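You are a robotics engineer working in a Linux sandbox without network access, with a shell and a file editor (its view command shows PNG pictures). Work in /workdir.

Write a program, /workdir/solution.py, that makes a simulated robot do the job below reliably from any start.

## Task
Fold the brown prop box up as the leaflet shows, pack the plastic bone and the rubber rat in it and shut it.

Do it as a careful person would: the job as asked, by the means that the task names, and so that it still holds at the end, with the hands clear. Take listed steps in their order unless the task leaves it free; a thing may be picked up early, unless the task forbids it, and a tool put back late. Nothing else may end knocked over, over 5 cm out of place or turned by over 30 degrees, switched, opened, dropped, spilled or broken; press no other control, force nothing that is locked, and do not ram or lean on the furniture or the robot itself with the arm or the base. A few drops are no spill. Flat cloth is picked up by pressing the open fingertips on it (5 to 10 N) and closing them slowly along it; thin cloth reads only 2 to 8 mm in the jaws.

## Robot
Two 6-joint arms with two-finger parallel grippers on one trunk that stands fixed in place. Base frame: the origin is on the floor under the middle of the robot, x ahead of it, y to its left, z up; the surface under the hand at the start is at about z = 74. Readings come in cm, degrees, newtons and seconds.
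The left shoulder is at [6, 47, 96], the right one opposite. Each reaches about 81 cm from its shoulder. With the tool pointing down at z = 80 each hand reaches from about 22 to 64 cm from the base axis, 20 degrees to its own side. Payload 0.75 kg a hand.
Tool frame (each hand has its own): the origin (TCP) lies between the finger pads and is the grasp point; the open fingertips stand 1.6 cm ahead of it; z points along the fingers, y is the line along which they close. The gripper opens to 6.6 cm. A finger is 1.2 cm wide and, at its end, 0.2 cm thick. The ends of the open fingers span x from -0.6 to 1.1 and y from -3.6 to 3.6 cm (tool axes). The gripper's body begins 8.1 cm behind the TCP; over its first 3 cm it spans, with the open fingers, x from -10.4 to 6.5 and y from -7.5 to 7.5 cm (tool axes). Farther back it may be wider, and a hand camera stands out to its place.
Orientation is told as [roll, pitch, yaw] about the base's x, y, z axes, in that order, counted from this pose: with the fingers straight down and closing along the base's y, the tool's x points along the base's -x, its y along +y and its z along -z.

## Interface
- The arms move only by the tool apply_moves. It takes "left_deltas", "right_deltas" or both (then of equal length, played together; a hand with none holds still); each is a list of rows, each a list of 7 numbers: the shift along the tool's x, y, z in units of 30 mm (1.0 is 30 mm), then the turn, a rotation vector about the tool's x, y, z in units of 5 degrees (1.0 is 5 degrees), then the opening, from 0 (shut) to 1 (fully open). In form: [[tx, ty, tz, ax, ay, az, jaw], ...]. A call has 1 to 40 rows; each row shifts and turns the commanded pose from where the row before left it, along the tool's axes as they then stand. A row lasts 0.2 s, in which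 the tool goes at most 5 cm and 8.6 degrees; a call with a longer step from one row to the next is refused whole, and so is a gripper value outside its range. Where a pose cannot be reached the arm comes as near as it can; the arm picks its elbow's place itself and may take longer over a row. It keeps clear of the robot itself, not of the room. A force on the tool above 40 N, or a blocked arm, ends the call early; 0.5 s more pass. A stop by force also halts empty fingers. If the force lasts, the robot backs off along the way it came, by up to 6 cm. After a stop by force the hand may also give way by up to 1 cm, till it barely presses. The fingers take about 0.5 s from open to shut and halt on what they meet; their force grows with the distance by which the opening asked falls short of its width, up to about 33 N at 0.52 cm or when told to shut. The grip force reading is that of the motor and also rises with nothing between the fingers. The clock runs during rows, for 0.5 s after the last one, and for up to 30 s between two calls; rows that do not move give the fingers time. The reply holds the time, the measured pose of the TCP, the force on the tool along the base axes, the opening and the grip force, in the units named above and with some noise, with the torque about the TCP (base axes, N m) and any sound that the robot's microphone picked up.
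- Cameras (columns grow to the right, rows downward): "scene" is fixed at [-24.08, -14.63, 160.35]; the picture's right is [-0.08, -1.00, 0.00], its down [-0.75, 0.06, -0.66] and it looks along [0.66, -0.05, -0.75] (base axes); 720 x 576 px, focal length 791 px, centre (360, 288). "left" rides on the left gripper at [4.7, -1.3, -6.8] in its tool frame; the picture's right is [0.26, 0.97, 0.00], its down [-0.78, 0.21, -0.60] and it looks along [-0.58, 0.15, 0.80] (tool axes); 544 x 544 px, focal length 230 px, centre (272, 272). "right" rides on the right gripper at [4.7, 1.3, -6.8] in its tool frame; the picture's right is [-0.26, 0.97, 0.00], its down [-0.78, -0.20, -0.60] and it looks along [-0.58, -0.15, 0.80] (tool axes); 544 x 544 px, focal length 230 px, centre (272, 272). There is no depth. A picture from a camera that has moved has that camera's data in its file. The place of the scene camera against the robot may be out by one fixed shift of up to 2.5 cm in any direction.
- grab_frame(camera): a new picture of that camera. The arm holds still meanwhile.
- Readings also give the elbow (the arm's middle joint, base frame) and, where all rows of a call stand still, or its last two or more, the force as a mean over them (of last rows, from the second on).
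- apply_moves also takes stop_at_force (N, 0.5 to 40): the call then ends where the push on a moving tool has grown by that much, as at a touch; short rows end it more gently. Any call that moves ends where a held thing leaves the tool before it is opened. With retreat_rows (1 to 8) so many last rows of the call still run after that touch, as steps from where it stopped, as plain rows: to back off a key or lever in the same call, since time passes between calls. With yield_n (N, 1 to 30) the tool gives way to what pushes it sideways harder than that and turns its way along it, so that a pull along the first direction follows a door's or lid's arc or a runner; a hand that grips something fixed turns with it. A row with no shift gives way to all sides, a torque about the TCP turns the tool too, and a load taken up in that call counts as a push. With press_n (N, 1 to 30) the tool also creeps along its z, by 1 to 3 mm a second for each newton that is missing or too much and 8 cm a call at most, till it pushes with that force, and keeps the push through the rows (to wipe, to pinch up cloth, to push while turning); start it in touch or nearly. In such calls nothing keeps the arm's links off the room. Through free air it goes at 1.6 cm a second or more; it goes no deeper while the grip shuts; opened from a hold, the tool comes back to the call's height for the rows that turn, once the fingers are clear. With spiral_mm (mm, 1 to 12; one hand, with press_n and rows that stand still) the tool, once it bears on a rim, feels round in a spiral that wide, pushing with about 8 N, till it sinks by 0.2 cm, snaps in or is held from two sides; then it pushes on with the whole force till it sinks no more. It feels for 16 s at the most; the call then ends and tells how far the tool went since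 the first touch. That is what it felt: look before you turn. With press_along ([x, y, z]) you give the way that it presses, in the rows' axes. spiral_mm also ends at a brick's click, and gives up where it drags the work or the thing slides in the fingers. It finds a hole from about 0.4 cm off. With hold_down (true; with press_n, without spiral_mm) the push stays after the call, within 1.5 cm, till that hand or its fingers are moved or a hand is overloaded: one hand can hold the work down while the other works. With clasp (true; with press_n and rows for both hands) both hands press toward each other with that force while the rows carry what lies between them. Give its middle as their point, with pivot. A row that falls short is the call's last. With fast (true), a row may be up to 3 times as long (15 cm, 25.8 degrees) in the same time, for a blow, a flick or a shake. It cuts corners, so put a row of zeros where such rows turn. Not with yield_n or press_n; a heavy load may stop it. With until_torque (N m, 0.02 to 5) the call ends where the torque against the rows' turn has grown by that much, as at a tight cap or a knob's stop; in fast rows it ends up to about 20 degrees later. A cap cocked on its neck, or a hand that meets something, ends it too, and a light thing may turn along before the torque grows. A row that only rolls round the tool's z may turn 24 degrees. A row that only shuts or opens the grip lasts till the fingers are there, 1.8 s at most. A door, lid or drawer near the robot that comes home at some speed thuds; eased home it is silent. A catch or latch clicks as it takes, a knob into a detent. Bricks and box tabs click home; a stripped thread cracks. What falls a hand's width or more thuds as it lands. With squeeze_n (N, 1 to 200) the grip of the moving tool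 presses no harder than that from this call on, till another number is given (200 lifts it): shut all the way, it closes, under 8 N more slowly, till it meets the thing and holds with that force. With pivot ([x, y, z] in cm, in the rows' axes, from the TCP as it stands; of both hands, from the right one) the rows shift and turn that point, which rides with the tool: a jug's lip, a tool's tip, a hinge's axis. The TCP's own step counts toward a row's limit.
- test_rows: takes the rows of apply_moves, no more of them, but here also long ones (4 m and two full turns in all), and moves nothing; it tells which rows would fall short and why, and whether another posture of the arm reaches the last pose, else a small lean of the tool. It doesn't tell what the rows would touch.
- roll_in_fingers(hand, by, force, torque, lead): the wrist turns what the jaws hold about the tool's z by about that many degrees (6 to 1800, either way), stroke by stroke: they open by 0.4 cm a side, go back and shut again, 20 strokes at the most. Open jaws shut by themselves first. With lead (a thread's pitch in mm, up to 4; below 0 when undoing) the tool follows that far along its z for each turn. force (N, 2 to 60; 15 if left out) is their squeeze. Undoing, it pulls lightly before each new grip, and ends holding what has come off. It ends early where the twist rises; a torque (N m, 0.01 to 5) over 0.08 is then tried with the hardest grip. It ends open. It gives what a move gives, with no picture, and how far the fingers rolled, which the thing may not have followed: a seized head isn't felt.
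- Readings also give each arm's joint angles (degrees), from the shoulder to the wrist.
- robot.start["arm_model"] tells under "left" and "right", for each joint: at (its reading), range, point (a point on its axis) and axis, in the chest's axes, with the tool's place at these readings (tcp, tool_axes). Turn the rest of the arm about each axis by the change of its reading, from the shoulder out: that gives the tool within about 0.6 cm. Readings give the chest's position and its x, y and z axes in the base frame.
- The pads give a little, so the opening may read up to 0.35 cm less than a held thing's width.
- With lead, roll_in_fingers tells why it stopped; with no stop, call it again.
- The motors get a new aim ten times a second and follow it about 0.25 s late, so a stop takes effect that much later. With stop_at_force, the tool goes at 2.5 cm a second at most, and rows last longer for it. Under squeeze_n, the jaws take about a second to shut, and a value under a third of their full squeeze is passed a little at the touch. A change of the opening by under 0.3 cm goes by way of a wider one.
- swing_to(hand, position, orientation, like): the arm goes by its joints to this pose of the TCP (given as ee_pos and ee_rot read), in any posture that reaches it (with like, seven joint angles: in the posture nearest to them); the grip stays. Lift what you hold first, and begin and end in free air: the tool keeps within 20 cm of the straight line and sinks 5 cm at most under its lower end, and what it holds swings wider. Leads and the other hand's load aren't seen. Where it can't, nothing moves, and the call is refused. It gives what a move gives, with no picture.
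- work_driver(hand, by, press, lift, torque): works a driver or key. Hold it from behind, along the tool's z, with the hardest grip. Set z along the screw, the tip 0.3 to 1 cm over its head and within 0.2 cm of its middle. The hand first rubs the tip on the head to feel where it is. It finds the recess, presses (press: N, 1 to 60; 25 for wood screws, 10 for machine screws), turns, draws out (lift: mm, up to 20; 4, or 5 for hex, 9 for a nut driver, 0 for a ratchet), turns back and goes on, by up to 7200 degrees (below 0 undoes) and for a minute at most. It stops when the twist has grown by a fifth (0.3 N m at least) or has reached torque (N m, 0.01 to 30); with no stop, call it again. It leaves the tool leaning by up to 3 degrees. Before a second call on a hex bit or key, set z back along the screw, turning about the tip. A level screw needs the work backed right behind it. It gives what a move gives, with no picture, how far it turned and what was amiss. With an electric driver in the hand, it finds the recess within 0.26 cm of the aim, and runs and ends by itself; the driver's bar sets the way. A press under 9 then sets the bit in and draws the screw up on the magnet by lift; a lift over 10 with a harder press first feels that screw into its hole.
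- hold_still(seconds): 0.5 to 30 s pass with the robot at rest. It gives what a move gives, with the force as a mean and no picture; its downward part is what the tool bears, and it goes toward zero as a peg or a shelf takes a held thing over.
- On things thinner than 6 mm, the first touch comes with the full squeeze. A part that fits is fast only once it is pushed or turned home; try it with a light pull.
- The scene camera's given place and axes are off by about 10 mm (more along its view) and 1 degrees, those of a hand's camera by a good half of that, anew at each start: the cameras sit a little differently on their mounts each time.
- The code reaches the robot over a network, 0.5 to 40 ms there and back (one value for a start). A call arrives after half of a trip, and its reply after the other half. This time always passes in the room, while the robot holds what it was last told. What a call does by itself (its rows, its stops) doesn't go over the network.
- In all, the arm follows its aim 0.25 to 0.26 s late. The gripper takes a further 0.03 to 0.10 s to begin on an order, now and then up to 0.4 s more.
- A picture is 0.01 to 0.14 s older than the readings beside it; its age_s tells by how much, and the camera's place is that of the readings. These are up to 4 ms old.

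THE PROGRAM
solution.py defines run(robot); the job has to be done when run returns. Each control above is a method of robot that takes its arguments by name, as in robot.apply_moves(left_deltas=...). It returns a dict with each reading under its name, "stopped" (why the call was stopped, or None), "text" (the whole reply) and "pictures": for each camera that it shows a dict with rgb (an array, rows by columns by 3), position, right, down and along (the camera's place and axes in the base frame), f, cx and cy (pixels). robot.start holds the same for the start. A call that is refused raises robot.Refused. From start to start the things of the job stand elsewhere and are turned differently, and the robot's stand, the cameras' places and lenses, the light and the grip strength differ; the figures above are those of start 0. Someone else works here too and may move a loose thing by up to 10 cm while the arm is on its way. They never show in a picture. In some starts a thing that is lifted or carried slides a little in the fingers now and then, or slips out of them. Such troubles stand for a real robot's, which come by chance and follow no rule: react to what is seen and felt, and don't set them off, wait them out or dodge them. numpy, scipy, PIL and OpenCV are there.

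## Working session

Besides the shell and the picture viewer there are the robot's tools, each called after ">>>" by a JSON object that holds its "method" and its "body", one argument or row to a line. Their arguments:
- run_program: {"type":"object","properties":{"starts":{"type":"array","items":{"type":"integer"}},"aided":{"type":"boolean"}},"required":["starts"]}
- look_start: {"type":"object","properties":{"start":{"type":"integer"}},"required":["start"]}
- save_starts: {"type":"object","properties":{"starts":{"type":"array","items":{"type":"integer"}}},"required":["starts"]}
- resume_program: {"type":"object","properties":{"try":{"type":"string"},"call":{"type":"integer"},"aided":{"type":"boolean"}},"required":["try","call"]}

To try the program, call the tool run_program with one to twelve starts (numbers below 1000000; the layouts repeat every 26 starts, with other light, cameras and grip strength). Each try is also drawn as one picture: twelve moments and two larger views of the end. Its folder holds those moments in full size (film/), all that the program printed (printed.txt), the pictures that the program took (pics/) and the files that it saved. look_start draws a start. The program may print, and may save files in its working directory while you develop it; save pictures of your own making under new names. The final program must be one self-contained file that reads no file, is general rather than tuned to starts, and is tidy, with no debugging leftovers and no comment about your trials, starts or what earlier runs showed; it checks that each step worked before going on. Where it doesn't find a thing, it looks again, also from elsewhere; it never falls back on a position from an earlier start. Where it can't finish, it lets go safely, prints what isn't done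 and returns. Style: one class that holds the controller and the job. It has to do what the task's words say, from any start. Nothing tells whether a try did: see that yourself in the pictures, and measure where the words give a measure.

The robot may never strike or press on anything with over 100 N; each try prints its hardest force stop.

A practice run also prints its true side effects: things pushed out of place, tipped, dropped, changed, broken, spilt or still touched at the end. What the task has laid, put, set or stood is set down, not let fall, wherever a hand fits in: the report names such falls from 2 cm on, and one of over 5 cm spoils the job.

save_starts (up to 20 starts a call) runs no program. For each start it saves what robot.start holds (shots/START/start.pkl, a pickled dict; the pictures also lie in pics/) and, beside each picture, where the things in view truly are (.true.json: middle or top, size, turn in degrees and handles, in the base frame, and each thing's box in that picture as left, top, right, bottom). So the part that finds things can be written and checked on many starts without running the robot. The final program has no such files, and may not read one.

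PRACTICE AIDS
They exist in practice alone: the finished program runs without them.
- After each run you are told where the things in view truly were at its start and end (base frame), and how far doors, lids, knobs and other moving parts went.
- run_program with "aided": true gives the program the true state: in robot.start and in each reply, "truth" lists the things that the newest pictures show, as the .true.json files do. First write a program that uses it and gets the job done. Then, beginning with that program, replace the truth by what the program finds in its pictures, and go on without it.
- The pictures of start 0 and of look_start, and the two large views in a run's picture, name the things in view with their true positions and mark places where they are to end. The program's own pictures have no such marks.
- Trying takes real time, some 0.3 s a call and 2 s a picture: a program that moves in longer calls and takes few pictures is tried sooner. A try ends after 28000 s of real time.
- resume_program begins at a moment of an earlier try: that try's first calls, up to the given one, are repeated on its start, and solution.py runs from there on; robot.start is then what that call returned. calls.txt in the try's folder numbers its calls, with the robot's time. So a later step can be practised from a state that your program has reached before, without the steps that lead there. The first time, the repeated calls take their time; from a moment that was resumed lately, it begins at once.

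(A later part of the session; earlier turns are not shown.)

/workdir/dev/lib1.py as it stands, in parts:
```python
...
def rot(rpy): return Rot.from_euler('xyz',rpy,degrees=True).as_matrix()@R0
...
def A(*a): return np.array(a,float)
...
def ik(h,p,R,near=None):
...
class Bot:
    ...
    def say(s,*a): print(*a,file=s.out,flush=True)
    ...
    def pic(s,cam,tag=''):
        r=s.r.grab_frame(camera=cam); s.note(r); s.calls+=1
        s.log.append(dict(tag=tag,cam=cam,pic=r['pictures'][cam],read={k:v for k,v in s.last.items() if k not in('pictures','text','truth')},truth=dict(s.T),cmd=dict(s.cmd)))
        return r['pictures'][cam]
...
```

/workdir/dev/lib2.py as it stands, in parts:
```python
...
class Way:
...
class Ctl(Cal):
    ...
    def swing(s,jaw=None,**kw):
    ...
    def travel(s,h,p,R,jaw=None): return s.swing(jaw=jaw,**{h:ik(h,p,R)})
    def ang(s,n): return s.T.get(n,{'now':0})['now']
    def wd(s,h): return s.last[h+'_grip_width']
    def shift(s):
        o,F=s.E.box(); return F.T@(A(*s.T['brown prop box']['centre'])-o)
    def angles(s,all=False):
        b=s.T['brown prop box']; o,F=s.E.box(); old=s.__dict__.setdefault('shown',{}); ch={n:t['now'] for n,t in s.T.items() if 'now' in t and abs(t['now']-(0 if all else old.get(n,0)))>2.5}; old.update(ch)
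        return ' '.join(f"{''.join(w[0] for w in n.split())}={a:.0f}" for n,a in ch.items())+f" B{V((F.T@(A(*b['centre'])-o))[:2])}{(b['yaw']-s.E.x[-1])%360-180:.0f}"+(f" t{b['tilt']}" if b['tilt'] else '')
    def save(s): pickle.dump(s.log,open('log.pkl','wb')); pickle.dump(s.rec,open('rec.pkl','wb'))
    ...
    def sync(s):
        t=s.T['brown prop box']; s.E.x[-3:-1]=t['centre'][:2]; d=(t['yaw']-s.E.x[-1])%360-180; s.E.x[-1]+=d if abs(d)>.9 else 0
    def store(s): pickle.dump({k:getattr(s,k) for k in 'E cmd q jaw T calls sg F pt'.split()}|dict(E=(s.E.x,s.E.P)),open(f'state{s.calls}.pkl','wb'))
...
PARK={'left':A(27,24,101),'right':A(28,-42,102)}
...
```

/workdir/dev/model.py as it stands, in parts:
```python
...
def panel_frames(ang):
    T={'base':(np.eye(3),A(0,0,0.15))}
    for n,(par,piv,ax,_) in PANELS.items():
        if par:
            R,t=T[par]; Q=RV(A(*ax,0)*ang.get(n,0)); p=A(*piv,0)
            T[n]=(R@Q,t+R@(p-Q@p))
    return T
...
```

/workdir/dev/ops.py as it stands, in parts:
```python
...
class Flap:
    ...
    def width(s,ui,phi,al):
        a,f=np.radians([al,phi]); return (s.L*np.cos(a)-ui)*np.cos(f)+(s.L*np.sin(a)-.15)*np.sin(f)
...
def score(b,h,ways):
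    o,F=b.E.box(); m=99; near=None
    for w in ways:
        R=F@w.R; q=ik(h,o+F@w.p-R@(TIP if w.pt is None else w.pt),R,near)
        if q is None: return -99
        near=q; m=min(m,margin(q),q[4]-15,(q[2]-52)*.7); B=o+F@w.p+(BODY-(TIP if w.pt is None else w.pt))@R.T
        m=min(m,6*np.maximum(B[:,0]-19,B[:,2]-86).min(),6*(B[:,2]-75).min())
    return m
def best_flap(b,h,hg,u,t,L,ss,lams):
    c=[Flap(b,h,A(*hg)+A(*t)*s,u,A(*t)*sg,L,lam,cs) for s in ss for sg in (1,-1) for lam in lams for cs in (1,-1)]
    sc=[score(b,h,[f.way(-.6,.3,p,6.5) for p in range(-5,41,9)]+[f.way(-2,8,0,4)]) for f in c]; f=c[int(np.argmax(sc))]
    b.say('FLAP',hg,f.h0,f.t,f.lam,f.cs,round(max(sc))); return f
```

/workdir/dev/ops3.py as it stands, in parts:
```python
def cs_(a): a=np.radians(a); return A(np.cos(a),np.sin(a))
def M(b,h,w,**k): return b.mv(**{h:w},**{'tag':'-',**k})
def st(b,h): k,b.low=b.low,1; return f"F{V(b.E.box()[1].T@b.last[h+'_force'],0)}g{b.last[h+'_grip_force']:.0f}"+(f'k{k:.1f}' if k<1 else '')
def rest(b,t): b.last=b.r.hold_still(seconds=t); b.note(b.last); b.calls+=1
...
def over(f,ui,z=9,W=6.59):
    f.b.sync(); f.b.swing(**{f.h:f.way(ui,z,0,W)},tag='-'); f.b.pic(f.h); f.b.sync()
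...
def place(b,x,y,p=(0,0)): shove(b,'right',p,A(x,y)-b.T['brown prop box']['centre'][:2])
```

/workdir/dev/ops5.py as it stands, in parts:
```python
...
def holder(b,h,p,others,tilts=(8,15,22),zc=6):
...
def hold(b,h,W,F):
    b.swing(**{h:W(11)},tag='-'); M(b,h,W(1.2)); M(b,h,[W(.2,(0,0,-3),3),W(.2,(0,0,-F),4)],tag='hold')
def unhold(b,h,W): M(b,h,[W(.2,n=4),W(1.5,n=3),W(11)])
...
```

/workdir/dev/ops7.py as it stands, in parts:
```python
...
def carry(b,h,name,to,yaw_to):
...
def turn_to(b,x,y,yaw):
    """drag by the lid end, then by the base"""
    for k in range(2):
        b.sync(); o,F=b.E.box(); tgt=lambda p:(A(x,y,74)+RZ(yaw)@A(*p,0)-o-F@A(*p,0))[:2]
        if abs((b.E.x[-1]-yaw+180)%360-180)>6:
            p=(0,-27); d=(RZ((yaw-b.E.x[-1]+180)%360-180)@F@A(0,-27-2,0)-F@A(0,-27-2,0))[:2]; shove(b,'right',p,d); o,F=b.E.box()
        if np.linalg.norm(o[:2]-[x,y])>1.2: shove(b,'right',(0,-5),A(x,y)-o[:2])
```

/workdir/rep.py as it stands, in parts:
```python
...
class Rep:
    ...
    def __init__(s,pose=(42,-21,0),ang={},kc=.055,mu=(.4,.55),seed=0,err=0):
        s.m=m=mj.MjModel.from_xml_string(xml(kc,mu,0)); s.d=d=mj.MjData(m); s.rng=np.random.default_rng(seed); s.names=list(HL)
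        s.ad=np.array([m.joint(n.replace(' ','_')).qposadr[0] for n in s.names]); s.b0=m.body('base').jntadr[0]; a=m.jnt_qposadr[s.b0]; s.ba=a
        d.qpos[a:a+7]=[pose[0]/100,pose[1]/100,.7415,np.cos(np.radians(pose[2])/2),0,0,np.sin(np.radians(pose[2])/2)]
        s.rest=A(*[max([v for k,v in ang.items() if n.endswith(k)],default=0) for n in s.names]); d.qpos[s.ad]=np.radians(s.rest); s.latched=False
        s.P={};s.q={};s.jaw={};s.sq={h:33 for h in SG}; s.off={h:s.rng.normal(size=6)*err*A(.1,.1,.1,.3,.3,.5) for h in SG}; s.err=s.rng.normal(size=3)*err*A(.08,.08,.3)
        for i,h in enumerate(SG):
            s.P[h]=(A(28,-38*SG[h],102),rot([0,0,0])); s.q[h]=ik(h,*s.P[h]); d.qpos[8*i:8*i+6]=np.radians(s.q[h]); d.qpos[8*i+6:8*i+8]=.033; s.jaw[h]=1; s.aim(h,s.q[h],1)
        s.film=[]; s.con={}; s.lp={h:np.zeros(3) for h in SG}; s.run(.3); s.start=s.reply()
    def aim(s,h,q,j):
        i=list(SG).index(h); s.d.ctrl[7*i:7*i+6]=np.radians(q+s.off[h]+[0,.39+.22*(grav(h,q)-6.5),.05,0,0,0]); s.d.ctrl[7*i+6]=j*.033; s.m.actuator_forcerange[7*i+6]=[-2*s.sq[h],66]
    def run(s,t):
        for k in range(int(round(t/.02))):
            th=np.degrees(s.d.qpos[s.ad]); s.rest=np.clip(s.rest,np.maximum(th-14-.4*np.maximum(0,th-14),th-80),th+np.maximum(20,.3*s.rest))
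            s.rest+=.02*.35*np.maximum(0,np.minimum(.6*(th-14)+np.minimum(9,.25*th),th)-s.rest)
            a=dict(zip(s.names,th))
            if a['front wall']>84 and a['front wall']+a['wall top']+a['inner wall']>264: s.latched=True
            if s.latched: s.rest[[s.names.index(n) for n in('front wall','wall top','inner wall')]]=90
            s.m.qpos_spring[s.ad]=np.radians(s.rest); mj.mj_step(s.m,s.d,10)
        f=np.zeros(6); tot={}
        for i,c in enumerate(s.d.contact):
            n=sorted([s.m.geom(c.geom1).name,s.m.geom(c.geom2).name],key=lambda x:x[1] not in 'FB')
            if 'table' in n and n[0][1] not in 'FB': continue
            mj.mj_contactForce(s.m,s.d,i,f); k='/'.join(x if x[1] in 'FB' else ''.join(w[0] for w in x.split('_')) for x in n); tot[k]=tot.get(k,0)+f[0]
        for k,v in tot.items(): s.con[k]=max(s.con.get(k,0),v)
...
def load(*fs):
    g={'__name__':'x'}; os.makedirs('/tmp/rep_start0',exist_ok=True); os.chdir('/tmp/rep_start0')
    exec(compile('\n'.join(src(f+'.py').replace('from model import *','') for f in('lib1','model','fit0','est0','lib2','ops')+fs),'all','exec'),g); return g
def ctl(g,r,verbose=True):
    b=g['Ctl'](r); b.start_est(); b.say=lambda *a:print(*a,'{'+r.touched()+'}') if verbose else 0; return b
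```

View /workdir/v/a.png

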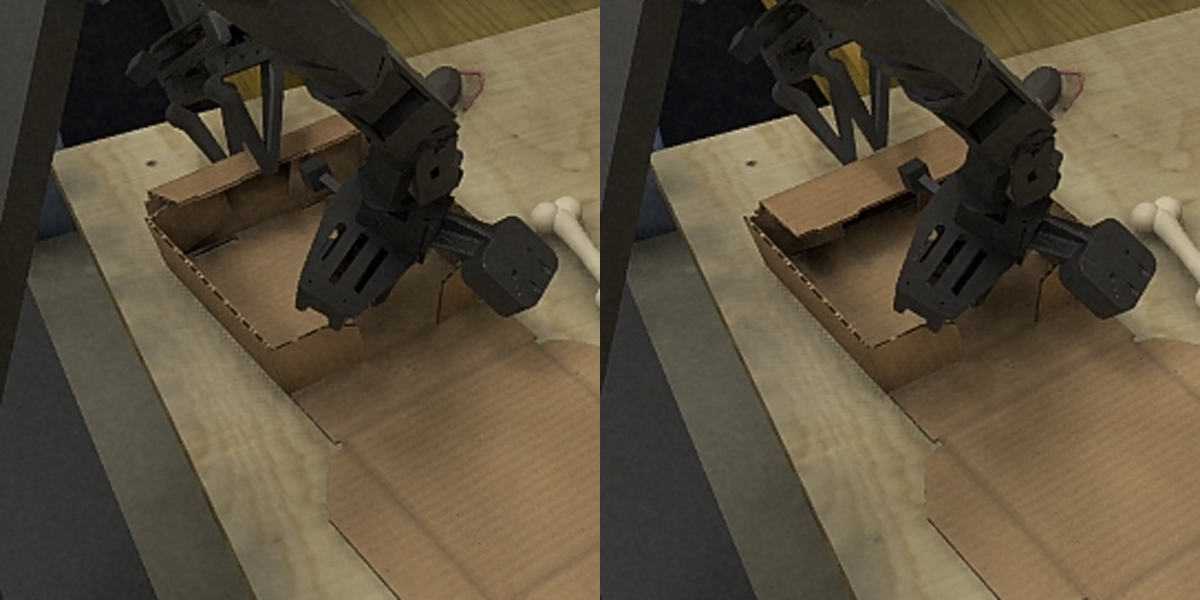

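```bash
cd /workdir; cat > dev/ops8.py <<'E'
def front_stroke(f,sq=8,F=18,top=42,hold=5):
    b,h=f.b,f.h; name='front wall'; b.sync(); al=b.ang(name); ui=f.L*cs_(al)[0]+(.25 if al<12 else .7)-6.59; p0=2; W=6.59; w0=f.width(ui,p0,al)
    M(b,h,[f.way(ui+1.2,9,p0,W),f.way(ui+1.2,1.2,p0,W),f.way(ui+.2,.9,p0,W),f.way(ui,.2,p0,W,F=3,n=3),f.way(ui,.2,p0,W,F=F,n=4)])
    M(b,h,[f.way(ui,.2,p0,w0,w0,F,n=3),f.way(ui,.2,p0,w0,w0-1,F,n=1),f.way(ui,.2,p0,w0,w0-1,F,n=5)],squeeze_n=sq,step=9); w1=b.wd(h); h0=f.L*cs_(al)[1]; ws=[]
    for phi in np.linspace(p0+2,top,12):
        a=phi+np.degrees(np.arcsin(min(.95,(h0-ui*cs_(phi)[1])/f.L))); w=f.width(ui,phi,a)
        if a<92: ws.append(f.way(ui,.2,phi,w,max(0,w-(1 if a<70 else .3)),F*np.interp(phi,[10,top],[1,.8]),n=1)); last=phi,a,w
    M(b,h,ws); top,a,w=last; out=f'[{al:.0f} ui{ui:.1f} w{w1-w0:.1f},{b.wd(h)-w:.1f} {b.ang(name):.0f}/{a:.0f} d{b.shift()@f.u:.1f}{st(b,h)} {b.angles()}'; rest(b,hold)
    M(b,h,[f.way(ui,.2,top,w,F=F*.8,n=1),f.way(ui,.2,top,W,F=F*.8,n=4),f.way(ui,.2,top/3,W,F=F/2),f.way(ui,1.2,top/3,W,n=3),f.way(ui,10,top/3,W)],learn=0)
    b.say(f'#{b.calls}',name,out,'] ->',b.angles())
def prefront(b):
    f=best_flap(b,'right',(0,8.67),(0,1),(1,0),5.72,(0,),(0,8)); over(f,0)
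    for k in range(4):
        if b.ang('front wall')<45: front_stroke(f)
def roll(b,FH=25,ph=46,X0=0):
    b.sync(); h='left'; t0=b.ang('roll'); f0=b.ang('front wall')
    def mk(fl,lam):
        def way(y,z,phi,w=6.59,cmd=None,F=(0,0),n=None):
            c=A(0,-cs_(phi)[0],cs_(phi)[1]); up=A(0,cs_(phi)[1],cs_(phi)[0]); up=up*cs_(lam)[0]-A(cs_(lam)[1],0,0)
            return Way(A(X0,y,z)+c*w/2,aim(-up,c*fl),F=(0,*F),jaw=np.clip((w if cmd is None else cmd)/6.59,0,1),pt=A(.25,0,1.65),n=n)
        return way
    KEY=lambda w:[w(15,6,ph),w(12,2.5,ph),w(8.8,3.5,ph),w(8.8,3.6,15,4),w(8.8,2,10,2)]
    sc,w=max([(min(8,score(b,h,KEY(w)))-lam*.1,w) for lam in(0,6) for w in[mk(-1,lam)]],key=lambda x:x[0])
    W=holder(b,'right',(0,-4,0),KEY(w),tilts=(15,22,28),zc=7.5); hold(b,'right',W,FH); b.sync()
    def go(ws,tag,**k):
        for i in range(3):
            r=M(b,h,ws(),tag=tag,**{'learn':0,**k})
            if not r['stopped']: return
            M(b,'right',[W(.2,(0,0,-3),2),W(.2,(0,0,-FH),4)])
    def on(f,a=3.5):
        p=A(8.67,.15)+.15*cs_(f-90)+a*cs_(f); return w(p[0]+b.shift()[1],p[1],ph,F=(-3,1)*A(1,f<70),n=3)
    p=A(8.67,.15)+3.5*cs_(f0); b.swing(left=w(p[0]+3.5,12,ph),tag=f'roll {sc:.0f}'); b.pic(h); b.sync()
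    M(b,h,[w(p[0]+3.5,p[1]+3,ph),w(p[0]+2.5,p[1],ph)],tag='down')
    for f in(f0+5,70,82,89): go(lambda:on(f),f'f{f:.0f}')
    rest(b,5); b.pic('scene'); b.store(); d=b.shift()
    def vee(t,phi,l=3.4,sq=0,dy=0,F=3,n=2):
        wt=np.interp(t,[90,155,180],[8,15,65]); T=panel_frames({'front wall':90,'wall top':wt,'inner wall':t-wt})['inner wall']; q=(T[0]@[0,14.24+l,-.15]+T[1])[1:]
        ww=min(6.59,(8.82-q[0])/cs_(phi)[0]); z=min(3.7,q[1]-ww*cs_(phi)[1])
        return w(8.85+d[1]+dy,z,phi,ww,ww-sq,F=(-F,0),n=n)
    go(lambda:w(8.85+d[1],3.6,ph,5,F=(-3,0)),'close',squeeze_n=33)
    for t,p in((t0,32),(105,22),(120,18),(135,18),(150,18),(160,18)): go(lambda:vee(t,p),f'vee{t:.0f}')
    b.store(); unhold(b,'right',W); b.swing(right=ik('right',PARK['right'],rot([0,0,0])),tag='free')
    M(b,h,[vee(t,p,sq=s,dy=dy,F=0) for t,p,s,dy in((160,12,0,2),(162,6,.1,4),(164,0,.1,6))],tag='vee164',learn=0)
    for t,s in((170,.2),(175,.4),(180,.6),(180,1)): M(b,h,vee(t,0,sq=s,dy=6,F=0,n=3),tag=f'vee{t}',learn=0); b.say(st(b,h),b.ang('wall top'),b.ang('inner wall'),b.ang('front wall'))
    rest(b,6); b.store()
    y=14.82+d[1]; M(b,h,[w(y,2.2,0,1,0,n=3),w(y+1.5,2.2,0,4,n=4),w(y+1.5,9,0,4)],tag='open'); b.pic('left'); b.say(b.angles(True))
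E
cat > dev/e19.py <<'E'
def run(robot):
    b=Ctl(robot); b.load('/workdir/runs/027_start15/state271.pkl'); b.say('BEGIN'); b.cap=43
    try:
        place(b,41,-26); prefront(b); b.pic('scene'); b.store()
        carry(b,'right','plastic bone',(55,-14),90)
        turn_to(b,36.5,-7,8); b.pic('scene'); b.store()
        roll(b)
    except RuntimeError as e: b.say(e)
    b.travel('right',PARK['right'],rot([0,0,0])); b.travel('left',PARK['left'],rot([0,0,-90])); b.pic('scene'); b.store(); b.save()
E
./mk.sh dev/ops3.py dev/ops4.py dev/ops5.py dev/ops6.py dev/ops7.py dev/ops8.py dev/e19.py
python3 - <<'E'
s=open('/workdir/rep.py').read()
s=s.replace("s.m.qpos_spring[s.ad]=np.radians(s.rest);","s.m.qpos_spring[s.ad]=np.radians(th-np.clip(th-s.rest,-s.yl,s.yl));")
s=s.replace("s.film=[]; s.con={};","s.yl=A(*[22 if n=='wall top' else 18 for n in s.names]); s.film=[]; s.con={};")
open('/workdir/rep.py','w').write(s)
E
cat > r3.py <<'E'
from rep import *
g=load('ops3','ops4','ops5','ops6','ops7','ops8')
r=Rep((41,-26,0),{'side':81,'ear':78,'wall top':6,'inner wall':86},err=1); b=ctl(g,r); b.cap=43; b.store=lambda:0
g['prefront'](b); g['turn_to'](b,36.5,-7,8); g['roll'](b)
E
python3 r3.py | cut -c1-170
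```

```text
FLAP (0, 8.67) [0.   8.67 0.  ] [1. 0. 0.] 0 1 20 {}
#7 front wall [-0 ui-0.6 w-0.1,-1.0 12/46 d-0.4F(0,3,25)g0 ls=81 rs=81 lfe=78 rfe=78 lbe=78 rbe=78 fw=12 wt=18 iw=97 B(0.0,-0.4)0 ] -> fw=1 wt=7 iw=86 B(-0.1,-0.7)0 {rF-1
#12 front wall [1 ui-0.6 w-0.1,-1.0 12/47 d-0.4F(0,3,25)g0 fw=12 wt=18 iw=97 B(0.0,-0.4)1 ] -> fw=1 wt=7 iw=86 B(-0.1,-0.7)1 {rF-1/b:25 rF1/iw:11 rF-1/fw:24}
#17 front wall [1 ui-0.6 w-0.1,-1.0 12/47 d-0.4F(0,3,25)g0 fw=12 wt=18 iw=96 B(0.0,-0.4)1 ] -> fw=2 wt=7 iw=86 B(-0.1,-0.7)1 {rF-1/b:24 rF1/iw:11 rF-1/fw:16}
#22 front wall [2 ui-0.6 w-0.1,-1.0 12/48 d-0.4F(0,3,25)g0 fw=12 wt=18 iw=96 B(0.0,-0.4)0 ] -> fw=2 wt=7 iw=86 B(-0.1,-0.7)0 {rF-1/b:24 rF1/iw:11 rF-1/fw:21}
#26 shove (0.0,-27.0,0.0) (3.8,0.2,0.0) 8  B(1.8,0.2)4 {rF1/l:14 rF-1/l:6}
#30 shove (0.0,-5.0,0.0) (-4.0,22.0,0.0) 12  B(-3.0,20.6)0 {rF1/b:18 rF-1/b:1}
#34 shove (0.0,-5.0,0.0) (-1.0,1.4,0.0) 14  B(-0.7,1.2)1 {rF-1/b:14}
holder 2.0 {}
#38 hold r (0.0,-4.0,0.3) e(0.0,0.0,0.1) F(-6,-7,39) w-0.0 |  B(0.0,0.0)1  {rFmax:40 rF1/b:12 rF-1/b:13}
#39 roll 8 l (-0.1,13.3,14.4) e(-0.1,-0.1,0.0) F(-13,15,9) w6.6 |  B(0.0,0.0)1  {rF1/b:12 rF-1/b:13}
#41 down l (0.0,12.4,2.6) e(0.0,0.0,0.0) F(-11,13,15) w6.6 |  B(0.0,0.0)1  {rF1/b:12 rF-1/b:13}
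#42 f7 l (0.9,11.5,2.6) e(0.9,1.6,-0.2) F(0,1,6) w6.6 |  B(0.3,-0.4)-1 F stop row 2 {rF1/b:26 rF-1/b:29 lF1/wt:22 lFmax:48 lF1/t:42 lF1/iw:6}
#44 f7 l (1.6,11.1,2.6) e(1.6,1.6,-0.2) F(-2,2,6) w6.6 |  B(0.6,-0.8)-2 F stop row 4 {lF1/wt:17 rF1/b:19 rF-1/b:22 rFmax:44 lF1/t:24 lFmax:46 lF1/iw:4}
#46 f7 l (1.9,10.9,2.6) e(1.9,1.8,-0.2) F(-2,3,6) w6.6 |  B(0.7,-1.0)-3 F stop row 4 {lF1/t:16 lF1/wt:18 rF1/b:20 rF-1/b:23 lF1/iw:4 rFmax:42 lFmax:46}
#48 f70 l (3.2,8.2,6.8) e(3.2,1.5,1.1) F(4,14,2) w6.6 | fw=48 B(1.3,-1.7)-7  {lF1/t:2 lF1/wt:25 lF1/iw:2 rF1/b:23 rF-1/b:28 rFmax:41}
#49 f82 l (1.2,5.2,6.5) e(1.2,-0.1,0.6) F(0,7,12) w6.6 | lfe=89 rfe=89 fw=86 B(1.3,-1.7)-7  {lF1/wt:27 rF1/b:17 rF-1/b:22 lfe/fw:1 rfe/fw:1 lFmax:38 lF1/fw:6}
#50 f89 l (1.0,5.3,6.2) e(1.0,0.3,0.2) F(-12,23,13) w6.6 |  B(1.3,-1.7)-7  {lF1/fw:5 rF1/b:13 rF-1/b:18}
#53 close l (0.8,5.8,5.5) e(0.8,0.3,0.1) F(-2,7,13) w5.0 |  B(1.2,-1.7)-7  {lF1/fw:6 rF1/b:11 rF-1/b:15 lfe/fw:1 rfe/fw:1}
#54 vee93 l (0.8,5.6,4.7) e(0.8,0.3,0.2) F(-13,25,11) w4.3 |  B(1.2,-1.7)-7  {lF1/fw:5 rF1/b:11 rF-1/b:15}
#55 vee105 l (0.7,5.6,4.3) e(0.7,0.2,0.0) F(-13,26,8) w3.9 | wt=14 iw=92 B(1.2,-1.7)-7  {lF1/fw:5 lF-1/iw:2 rF1/b:11 rF-1/b:15}
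#56 vee120 l (0.7,5.7,4.1) e(0.7,0.2,0.5) F(-14,31,12) w3.5 | fw=89 wt=17 iw=96 B(1.2,-1.7)-7  {lF1/fw:8 lF-1/iw:4 rF1/b:11 rF-1/b:15 lfe/iw:2 rfe/iw:2 lfe/wt:2 rfe/wt:2}
#57 vee135 l (0.7,5.8,3.8) e(0.7,0.0,0.8) F(0,7,17) w3.1 | lfe=92 rfe=92 wt=21 iw=102 B(1.2,-1.7)-7  {lF1/fw:15 lF-1/iw:8 rF1/b:12 rF-1/b:15 lfe/wt:4 lfe/iw:8 rfe/wt:4 rf
#58 vee150 l (0.8,6.1,3.4) e(0.8,0.0,0.9) F(3,3,18) w2.4 | ls=84 rs=84 wt=26 iw=114 B(1.2,-1.7)-7  {lF1/fw:25 lF-1/iw:16 rF1/b:12 rF-1/b:16 lfe/wt:21 lfe/iw:28 rfe/wt:21 
#59 vee160 l (0.9,6.3,3.1) e(0.9,0.0,0.9) F(11,-10,6) w2.0 | wt=31 iw=120 B(1.2,-1.7)-7  {lF1/fw:24 lF-1/iw:15 rF1/b:12 rF-1/b:16 lfe/fw:1 lfe/wt:20 lfe/iw:24 rfe/fw:1 rf
#61 free r (-11.2,-34.2,26.1) e(0.0,-0.1,-0.2) F(23,4,2) w0.0 | ls=87 rs=87 lfe=89 rfe=89 wt=39 iw=113 B(1.0,-2.3)-1  {lF1/fw:15 lF-1/iw:10 rF1/b:12 rF-1/b:16 lfe/fw:2 lf
#62 vee164 l (0.0,11.7,3.1) e(0.0,-0.7,0.7) F(-15,24,12) w1.6 | wt=43 iw=118 B(1.1,3.6)-1  {lF1/fw:7 lF-1/iw:8 lfe/fw:2 lfe/wt:4 lfe/iw:6 rfe/fw:2 rfe/wt:4 rfe/iw:6}
#63 vee170 l (0.0,11.9,2.9) e(0.0,-0.6,0.7) F(-2,1,15) w1.3 | iw=124 B(1.1,3.7)-1  {lF1/fw:9 lF-1/iw:10 lfe/fw:2 lfe/wt:7 lfe/iw:11 rfe/fw:2 rfe/wt:7 rfe/iw:11}
F(-2,1,15)g7 45.1 123.6 90.3 {}
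#64 vee175 l (0.1,12.2,2.6) e(0.1,-0.4,0.6) F(1,-4,10) w0.9 | ls=90 rs=90 wt=89 iw=92 B(1.2,3.8)-1 sound: click {lF1/fw:11 lF-1/iw:10 lfe/fw:3 lfe/wt:10 lfe/iw:11 rfe/fw:
F(1,-4,10)g10 89.1 91.7 89.5 {}
#65 vee180 l (0.1,12.2,2.6) e(0.1,-0.5,0.6) F(14,-26,-4) w0.9 |  B(1.2,3.8)-1  {lF1/fw:33 lF-1/iw:34 lfe/fw:1 lfe/wt:9 lfe/iw:9 rfe/fw:1 rfe/wt:9 rfe/iw:9}
F(14,-26,-4)g33 89.4 91.7 89.5 {}
#66 vee180 l (0.1,12.3,2.5) e(0.1,-0.5,0.6) F(14,-24,-4) w0.9 |  B(1.2,3.9)-1  {lF1/fw:33 lF-1/iw:34 lfe/fw:1 lfe/wt:8 lfe/iw:9 rfe/fw:1 rfe/wt:8 rfe/iw:9}
F(14,-24,-4)g33 89.2 91.9 89.5 {}
#68 open l (0.0,12.5,9.2) e(0.0,-0.1,0.2) F(2,-3,-9) w4.0 |  B(1.2,4.1)-1  {lF1/fw:33 lF-1/iw:33 lfe/fw:1 lfe/wt:8 lfe/iw:9 rfe/fw:1 rfe/wt:8 rfe/iw:9}
ls=90 rs=90 lfe=90 rfe=90 lbe=78 rbe=78 fw=89 wt=87 iw=90 B(1.2,4.1)-1 {}
```

```bash
cd /workdir; ls; ls dev; wc -l dev/*.py | tail -50; cat mk.sh; cat lg.sh
```

```text
__pycache__
dev
fake.py
geo.py
leaf.py
lg.sh
maps.py
mk.sh
outline.py
pics
r1.py
r2.py
r3.py
r4.py
rec.py
rep.py
runs
shots
solution.py
start0
t1.py
t10.py
t11.py
t12.py
t13.py
t14.py
t15.py
t2.py
t3.py
t4.py
t5.py
t6.py
t7.py
t8.py
t9.py
v
e1.py
e10.py
e11.py
e12.py
e13.py
e14.py
e15.py
e16.py
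e17.py
e18.py
e19.py
e2.py
e20.py
e3.py
e4.py
e5.py
e6.py
e7.py
e8.py
e9.py
est0.py
fit0.py
lib0.py
lib1.py
lib2.py
model.py
ops.py
ops2.py
ops3.py
ops4.py
ops5.py
ops6.py
ops7.py
ops8.py
   18 dev/e1.py
   36 dev/e10.py
   19 dev/e11.py
   17 dev/e12.py
   41 dev/e13.py
   27 dev/e14.py
   18 dev/e15.py
    7 dev/e16.py
    7 dev/e17.py
   11 dev/e18.py
    9 dev/e19.py
   13 dev/e2.py
   13 dev/e20.py
   21 dev/e3.py
   22 dev/e4.py
   27 dev/e5.py
   29 dev/e6.py
   27 dev/e7.py
   37 dev/e8.py
    8 dev/e9.py
   82 dev/est0.py
   71 dev/fit0.py
   48 dev/lib0.py
   86 dev/lib1.py
  111 dev/lib2.py
   43 dev/model.py
   59 dev/ops.py
   21 dev/ops2.py
   73 dev/ops3.py
   42 dev/ops4.py
   57 dev/ops5.py
   36 dev/ops6.py
   46 dev/ops7.py
   46 dev/ops8.py
 1228 total
#!/bin/sh
cat dev/lib1.py dev/model.py dev/fit0.py dev/est0.py dev/lib2.py dev/ops.py "$@" | grep -v '^from model' > solution.py
#!/bin/sh
r=$1; shift
for s in "$@"; do echo "== $s"; sed -n '/BEGIN/,$p' runs/${r}_start$s/log.txt | grep -v -e BEGIN -e ^FLAP -e '^look' | sed -e "s/stopped: //" | cut -c1-${W:-230}; done
```

```bash
cd /workdir; cat dev/lib1.py dev/model.py
```

```text
import numpy as np, pickle, time, cv2, os
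from scipy.spatial.transform import Rotation as Rot
np.set_printoptions(precision=2,suppress=True,linewidth=170)
R0=np.diag([-1.,1,-1]); CT=np.array([[0,0,1],[0,1,0],[-1,0,0.]])
def rot(rpy): return Rot.from_euler('xyz',rpy,degrees=True).as_matrix()@R0
def rpy(R): return Rot.from_matrix(R@R0).as_euler('xyz',degrees=True)
def RV(v): return cv2.Rodrigues(np.radians(np.array(v,float)))[0]
def VR(R): return np.degrees(Rot.from_matrix(R).as_rotvec())
def A(*a): return np.array(a,float)
def unit(v): v=np.array(v,float); return v/np.linalg.norm(v)
def RX(a): return RV([a,0,0])
def RY(a): return RV([0,a,0])
def RZ(a): return RV([0,0,a])
SG={'left':-1,'right':1}; L1,L2,L3,EL=30.59,30.0,19.97,78.69
LIM=np.array([[-175,175],[-104,70],[2,178],[-175,175],[-105,126],[-175,175.]])
def shoulder(h): return A(6,-47*SG[h],96.01)
def fk(h,q):
    Ra=RZ(q[0]); e=shoulder(h)+L1*(Ra@RY(q[1]-EL))[:,0]; Rf=Ra@RY(q[1]+q[2]-90); w=e+L2*Rf[:,0]
    R4=Rf@RX(q[3]); R5=R4@RY(q[4]); R=R5@RX(q[5])@CT
    return w+L3*R[:,2],R,np.array([[0,0,1],Ra[:,1],Ra[:,1],Rf[:,0],R4[:,1],R5[:,0]]),np.array([shoulder(h),shoulder(h),e,w,w,w])
def ik(h,p,R,near=None):
    d=p-L3*R[:,2]-shoulder(h); r=np.linalg.norm(d)
    if r>L1+L2-.02: return None
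    el=np.degrees(np.arcsin(d[2]/r)+np.arccos((L1**2+r*r-L2**2)/(2*L1*r))); bend=np.degrees(np.arccos((r*r-L1**2-L2**2)/(2*L1*L2)))
    q=A(np.degrees(np.arctan2(d[1],d[0])),EL-el,bend+90-EL,0,0,0)
    M=(RZ(q[0])@RY(q[1]+q[2]-90)).T@R@CT.T
    q[3:]=np.degrees([np.arctan2(M[1,0],-M[2,0]),np.arccos(np.clip(M[0,0],-1,1)),np.arctan2(M[0,1],M[0,2])])
    if near is not None:
        alt=q*[1,1,1,1,-1,1]+[0,0,0,180,0,180]
        c=[near+(x-near+180)%360-180 for x in (q,alt)]
        q=min(c,key=lambda x:abs(x-near).sum())
    return q
def margin(q): return -99 if q is None else min((q-LIM[:,0]).min(),(LIM[:,1]-q).min())
def readq(h,r):
    s=SG[h]; q=np.array(r[h+'_joint angles'])[[0,1,3,4,5,6]]*[s,1,1,s,1,s]
    k=ik(h,np.array(r[h+'_ee_pos']),rot(r[h+'_ee_rot']),q)
    return q if k is None or abs(k-q).max()>3 else k
STD=('clock','ee_pos','ee_rot','force','torque','grip_width','grip_force','joint angles','elbow','chest position','chest axes','mean force')
class Bot:
    def __init__(s,robot):
        s.r=robot; s.last=robot.start; s.log=[]; s.T={}; s.out=open('log.txt','w'); s.calls=0
        s.q={h:readq(h,s.last) for h in SG}
        s.cmd={h:s.meas(h) for h in SG}
        s.jaw={h:min(1,s.last[h+'_grip_width']/6.59) for h in SG}
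        s.note(robot.start)
    def say(s,*a): print(*a,file=s.out,flush=True)
    def note(s,r):
        for t in r.get('truth',[]): s.T[t['name'].replace('brown prop box ','')]=t
    def meas(s,h): return np.array(s.last[h+'_ee_pos']),rot(s.last[h+'_ee_rot'])
    def rows(s,h,wps,jaw,step,rstep):
        p0,Ra=s.cmd[h]; rows=[]
        for p,R in wps:
            p=np.array(p,float); rv=VR(Ra.T@R)
            n=int(max(1,np.ceil(np.linalg.norm(p-p0)/step-1e-6),np.ceil(np.linalg.norm(rv)/rstep-1e-6)))
            for i in range(n):
                rows.append([float(x) for x in list(Ra.T@(p-p0)/n/3)+list(rv/n/5)+[jaw]])
                Ra=Ra@RV(rv/n)
                q=ik(h,p0+(p-p0)*(i+1)/n,Ra,s.q[h])
                if margin(q)<1: s.say('UNREACHABLE',h,p,q)
                else: s.q[h]=q
            p0=p;Ra=R
        s.cmd[h]=(p0,Ra)
        return rows
    def path(s,h,wps,jaw=None,step=3,rstep=8,quiet=False,**kw):
        if jaw is not None: s.jaw[h]=jaw
        rows=s.rows(h,wps,s.jaw[h],step,rstep)
        for i in range(0,len(rows),40):
            r=s.r.apply_moves(**{h+'_deltas':rows[i:i+40]},**kw); s.last=r; s.note(r); s.calls+=1
            if r['stopped']: break
        p,R=s.meas(h)
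        extra=[l for l in r['text'].split('\n') if l.split(':')[0].replace('left_','').replace('right_','') not in STD and 'allow a turn' not in l]
        if not quiet or extra: s.say(f"#{s.calls} {r['clock']:.1f}",h[0],'cmd',s.cmd[h][0],'err',p-s.cmd[h][0],VR(R@s.cmd[h][1].T).round(1),'F',r[h+'_force'],extra or '')
        if r['stopped'] or 'out of reach' in r['text']: s.cmd[h]=(p,R); s.q[h]=readq(h,r)
        return r
    def go(s,h,p,R=None,**kw): return s.path(h,[(p,s.cmd[h][1] if R is None else R)],**kw)
    def travel(s,h,p,R,zmin=None,**kw):
        q0=s.q[h]; q1=ik(h,p,R); n=int(abs(q1-q0).max()/5)+1
        wps=[fk(h,q0+(q1-q0)*(i+1)/n)[:2] for i in range(n)]
        return s.path(h,wps,**kw)
    def pic(s,cam,tag=''):
        r=s.r.grab_frame(camera=cam); s.note(r); s.calls+=1
        s.log.append(dict(tag=tag,cam=cam,pic=r['pictures'][cam],read={k:v for k,v in s.last.items() if k not in('pictures','text','truth')},truth=dict(s.T),cmd=dict(s.cmd)))
        return r['pictures'][cam]
    def save(s): pickle.dump(s.log,open('log.pkl','wb'))
    def frame(s):
        b=s.T['brown prop box']; return A(*b['centre'][:2],74),RZ(b['yaw']+180)
import numpy as np, cv2
from scipy.spatial.transform import Rotation as Rot
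def RV(v): return Rot.from_rotvec(np.radians(v)).as_matrix()
def VR(R): return np.degrees(Rot.from_matrix(R).as_rotvec())
def A(*a): return np.array(a,float)
def mirror(p): return [(-x,y) for x,y in p][::-1]
SIDE=[(8.15,-8.32),(13.05,-8.32),(13.05,8.33),(8.15,8.33)]
FEAR=[(8.42,8.33),(12.92,8.33),(12.92,11.9),(11.9,14.28),(8.42,14.28)]
BEAR=[(8.42,-8.32),(8.42,-14.0),(11.9,-14.0),(12.92,-12.0),(12.92,-8.32)]
WING=[(7.7,-14.3),(7.7,-29.3),(11.68,-27.75),(11.68,-18.85),(10.25,-16.5),(8.75,-14.9)]
PANELS={
 'base':(None,None,None,[(-8.15,-8.65),(8.15,-8.65),(8.15,8.67),(-8.15,8.67)]),
 'left side':('base',(8.15,0),(0,-1),SIDE),
 'right side':('base',(-8.15,0),(0,1),mirror(SIDE)),
 'left front ear':('left side',(0,8.33),(1,0),FEAR),
 'right front ear':('right side',(0,8.33),(1,0),mirror(FEAR)),
 'left back ear':('left side',(0,-8.32),(-1,0),BEAR),
 'right back ear':('right side',(0,-8.32),(-1,0),mirror(BEAR)),
 'front wall':('base',(0,8.67),(1,0),[(-8.15,8.67),(8.15,8.67),(8.15,13.56),(-8.15,13.56)]),
 'wall top':('front wall',(0,13.56),(1,0),[(-7.85,13.56),(7.85,13.56),(7.85,14.24),(-7.85,14.24)]),
 'inner wall':('wall top',(0,14.24),(1,0),[(-7.85,14.24),(7.85,14.24),(7.66,18.82),(6.1,18.82),(6.1,19.1),(2.85,19.1),(2.85,18.82),(-2.85,18.82),(-2.85,19.1),(-6.1,19.1),(-6.1,18.82),(-7.66,18.82)]),
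 'back wall':('base',(0,-8.65),(-1,0),[(-8.15,-13.55),(8.15,-13.55),(8.15,-8.65),(-8.15,-8.65)]),
 'lid':('back wall',(0,-13.55),(-1,0),[(-7.7,-29.84),(7.7,-29.84),(7.7,-13.55),(-7.7,-13.55)]),
 'left lid wing':('lid',(7.7,0),(0,-1),WING),
 'right lid wing':('lid',(-7.7,0),(0,1),mirror(WING)),
 'lid flap':('lid',(0,-29.84),(-1,0),[(-5.95,-33.95),(5.95,-33.95),(6.96,-29.84),(-6.96,-29.84)]),
}
def panel_frames(ang):
    T={'base':(np.eye(3),A(0,0,0.15))}
    for n,(par,piv,ax,_) in PANELS.items():
        if par:
            R,t=T[par]; Q=RV(A(*ax,0)*ang.get(n,0)); p=A(*piv,0)
            T[n]=(R@Q,t+R@(p-Q@p))
    return T
def draw(rgb,Rc,c,o,F,ang,f=230.1,cx=272,cy=272,col=(0,255,0),s=1):
    T=panel_frames(ang)
    for n,(par,piv,ax,poly) in PANELS.items():
        R,t=T[n]; P=np.array([(x,y,.15) for x,y in poly]); P=np.concatenate([np.linspace(P[i],P[(i+1)%len(P)],12) for i in range(len(P))])
        Q=((P@R.T+t)@F.T+o-c)@Rc.T
        ok=Q[:,2]>1; uv=((Q[:,:2]/np.maximum(Q[:,2:],1)*f+[cx,cy])*s-.5)
        for i in range(len(P)-1):
            if ok[i] and ok[i+1]: cv2.line(rgb,tuple((uv[i]*16).astype(int).tolist()),tuple((uv[i+1]*16).astype(int).tolist()),col,1,cv2.LINE_AA,4)
    return rgb
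```

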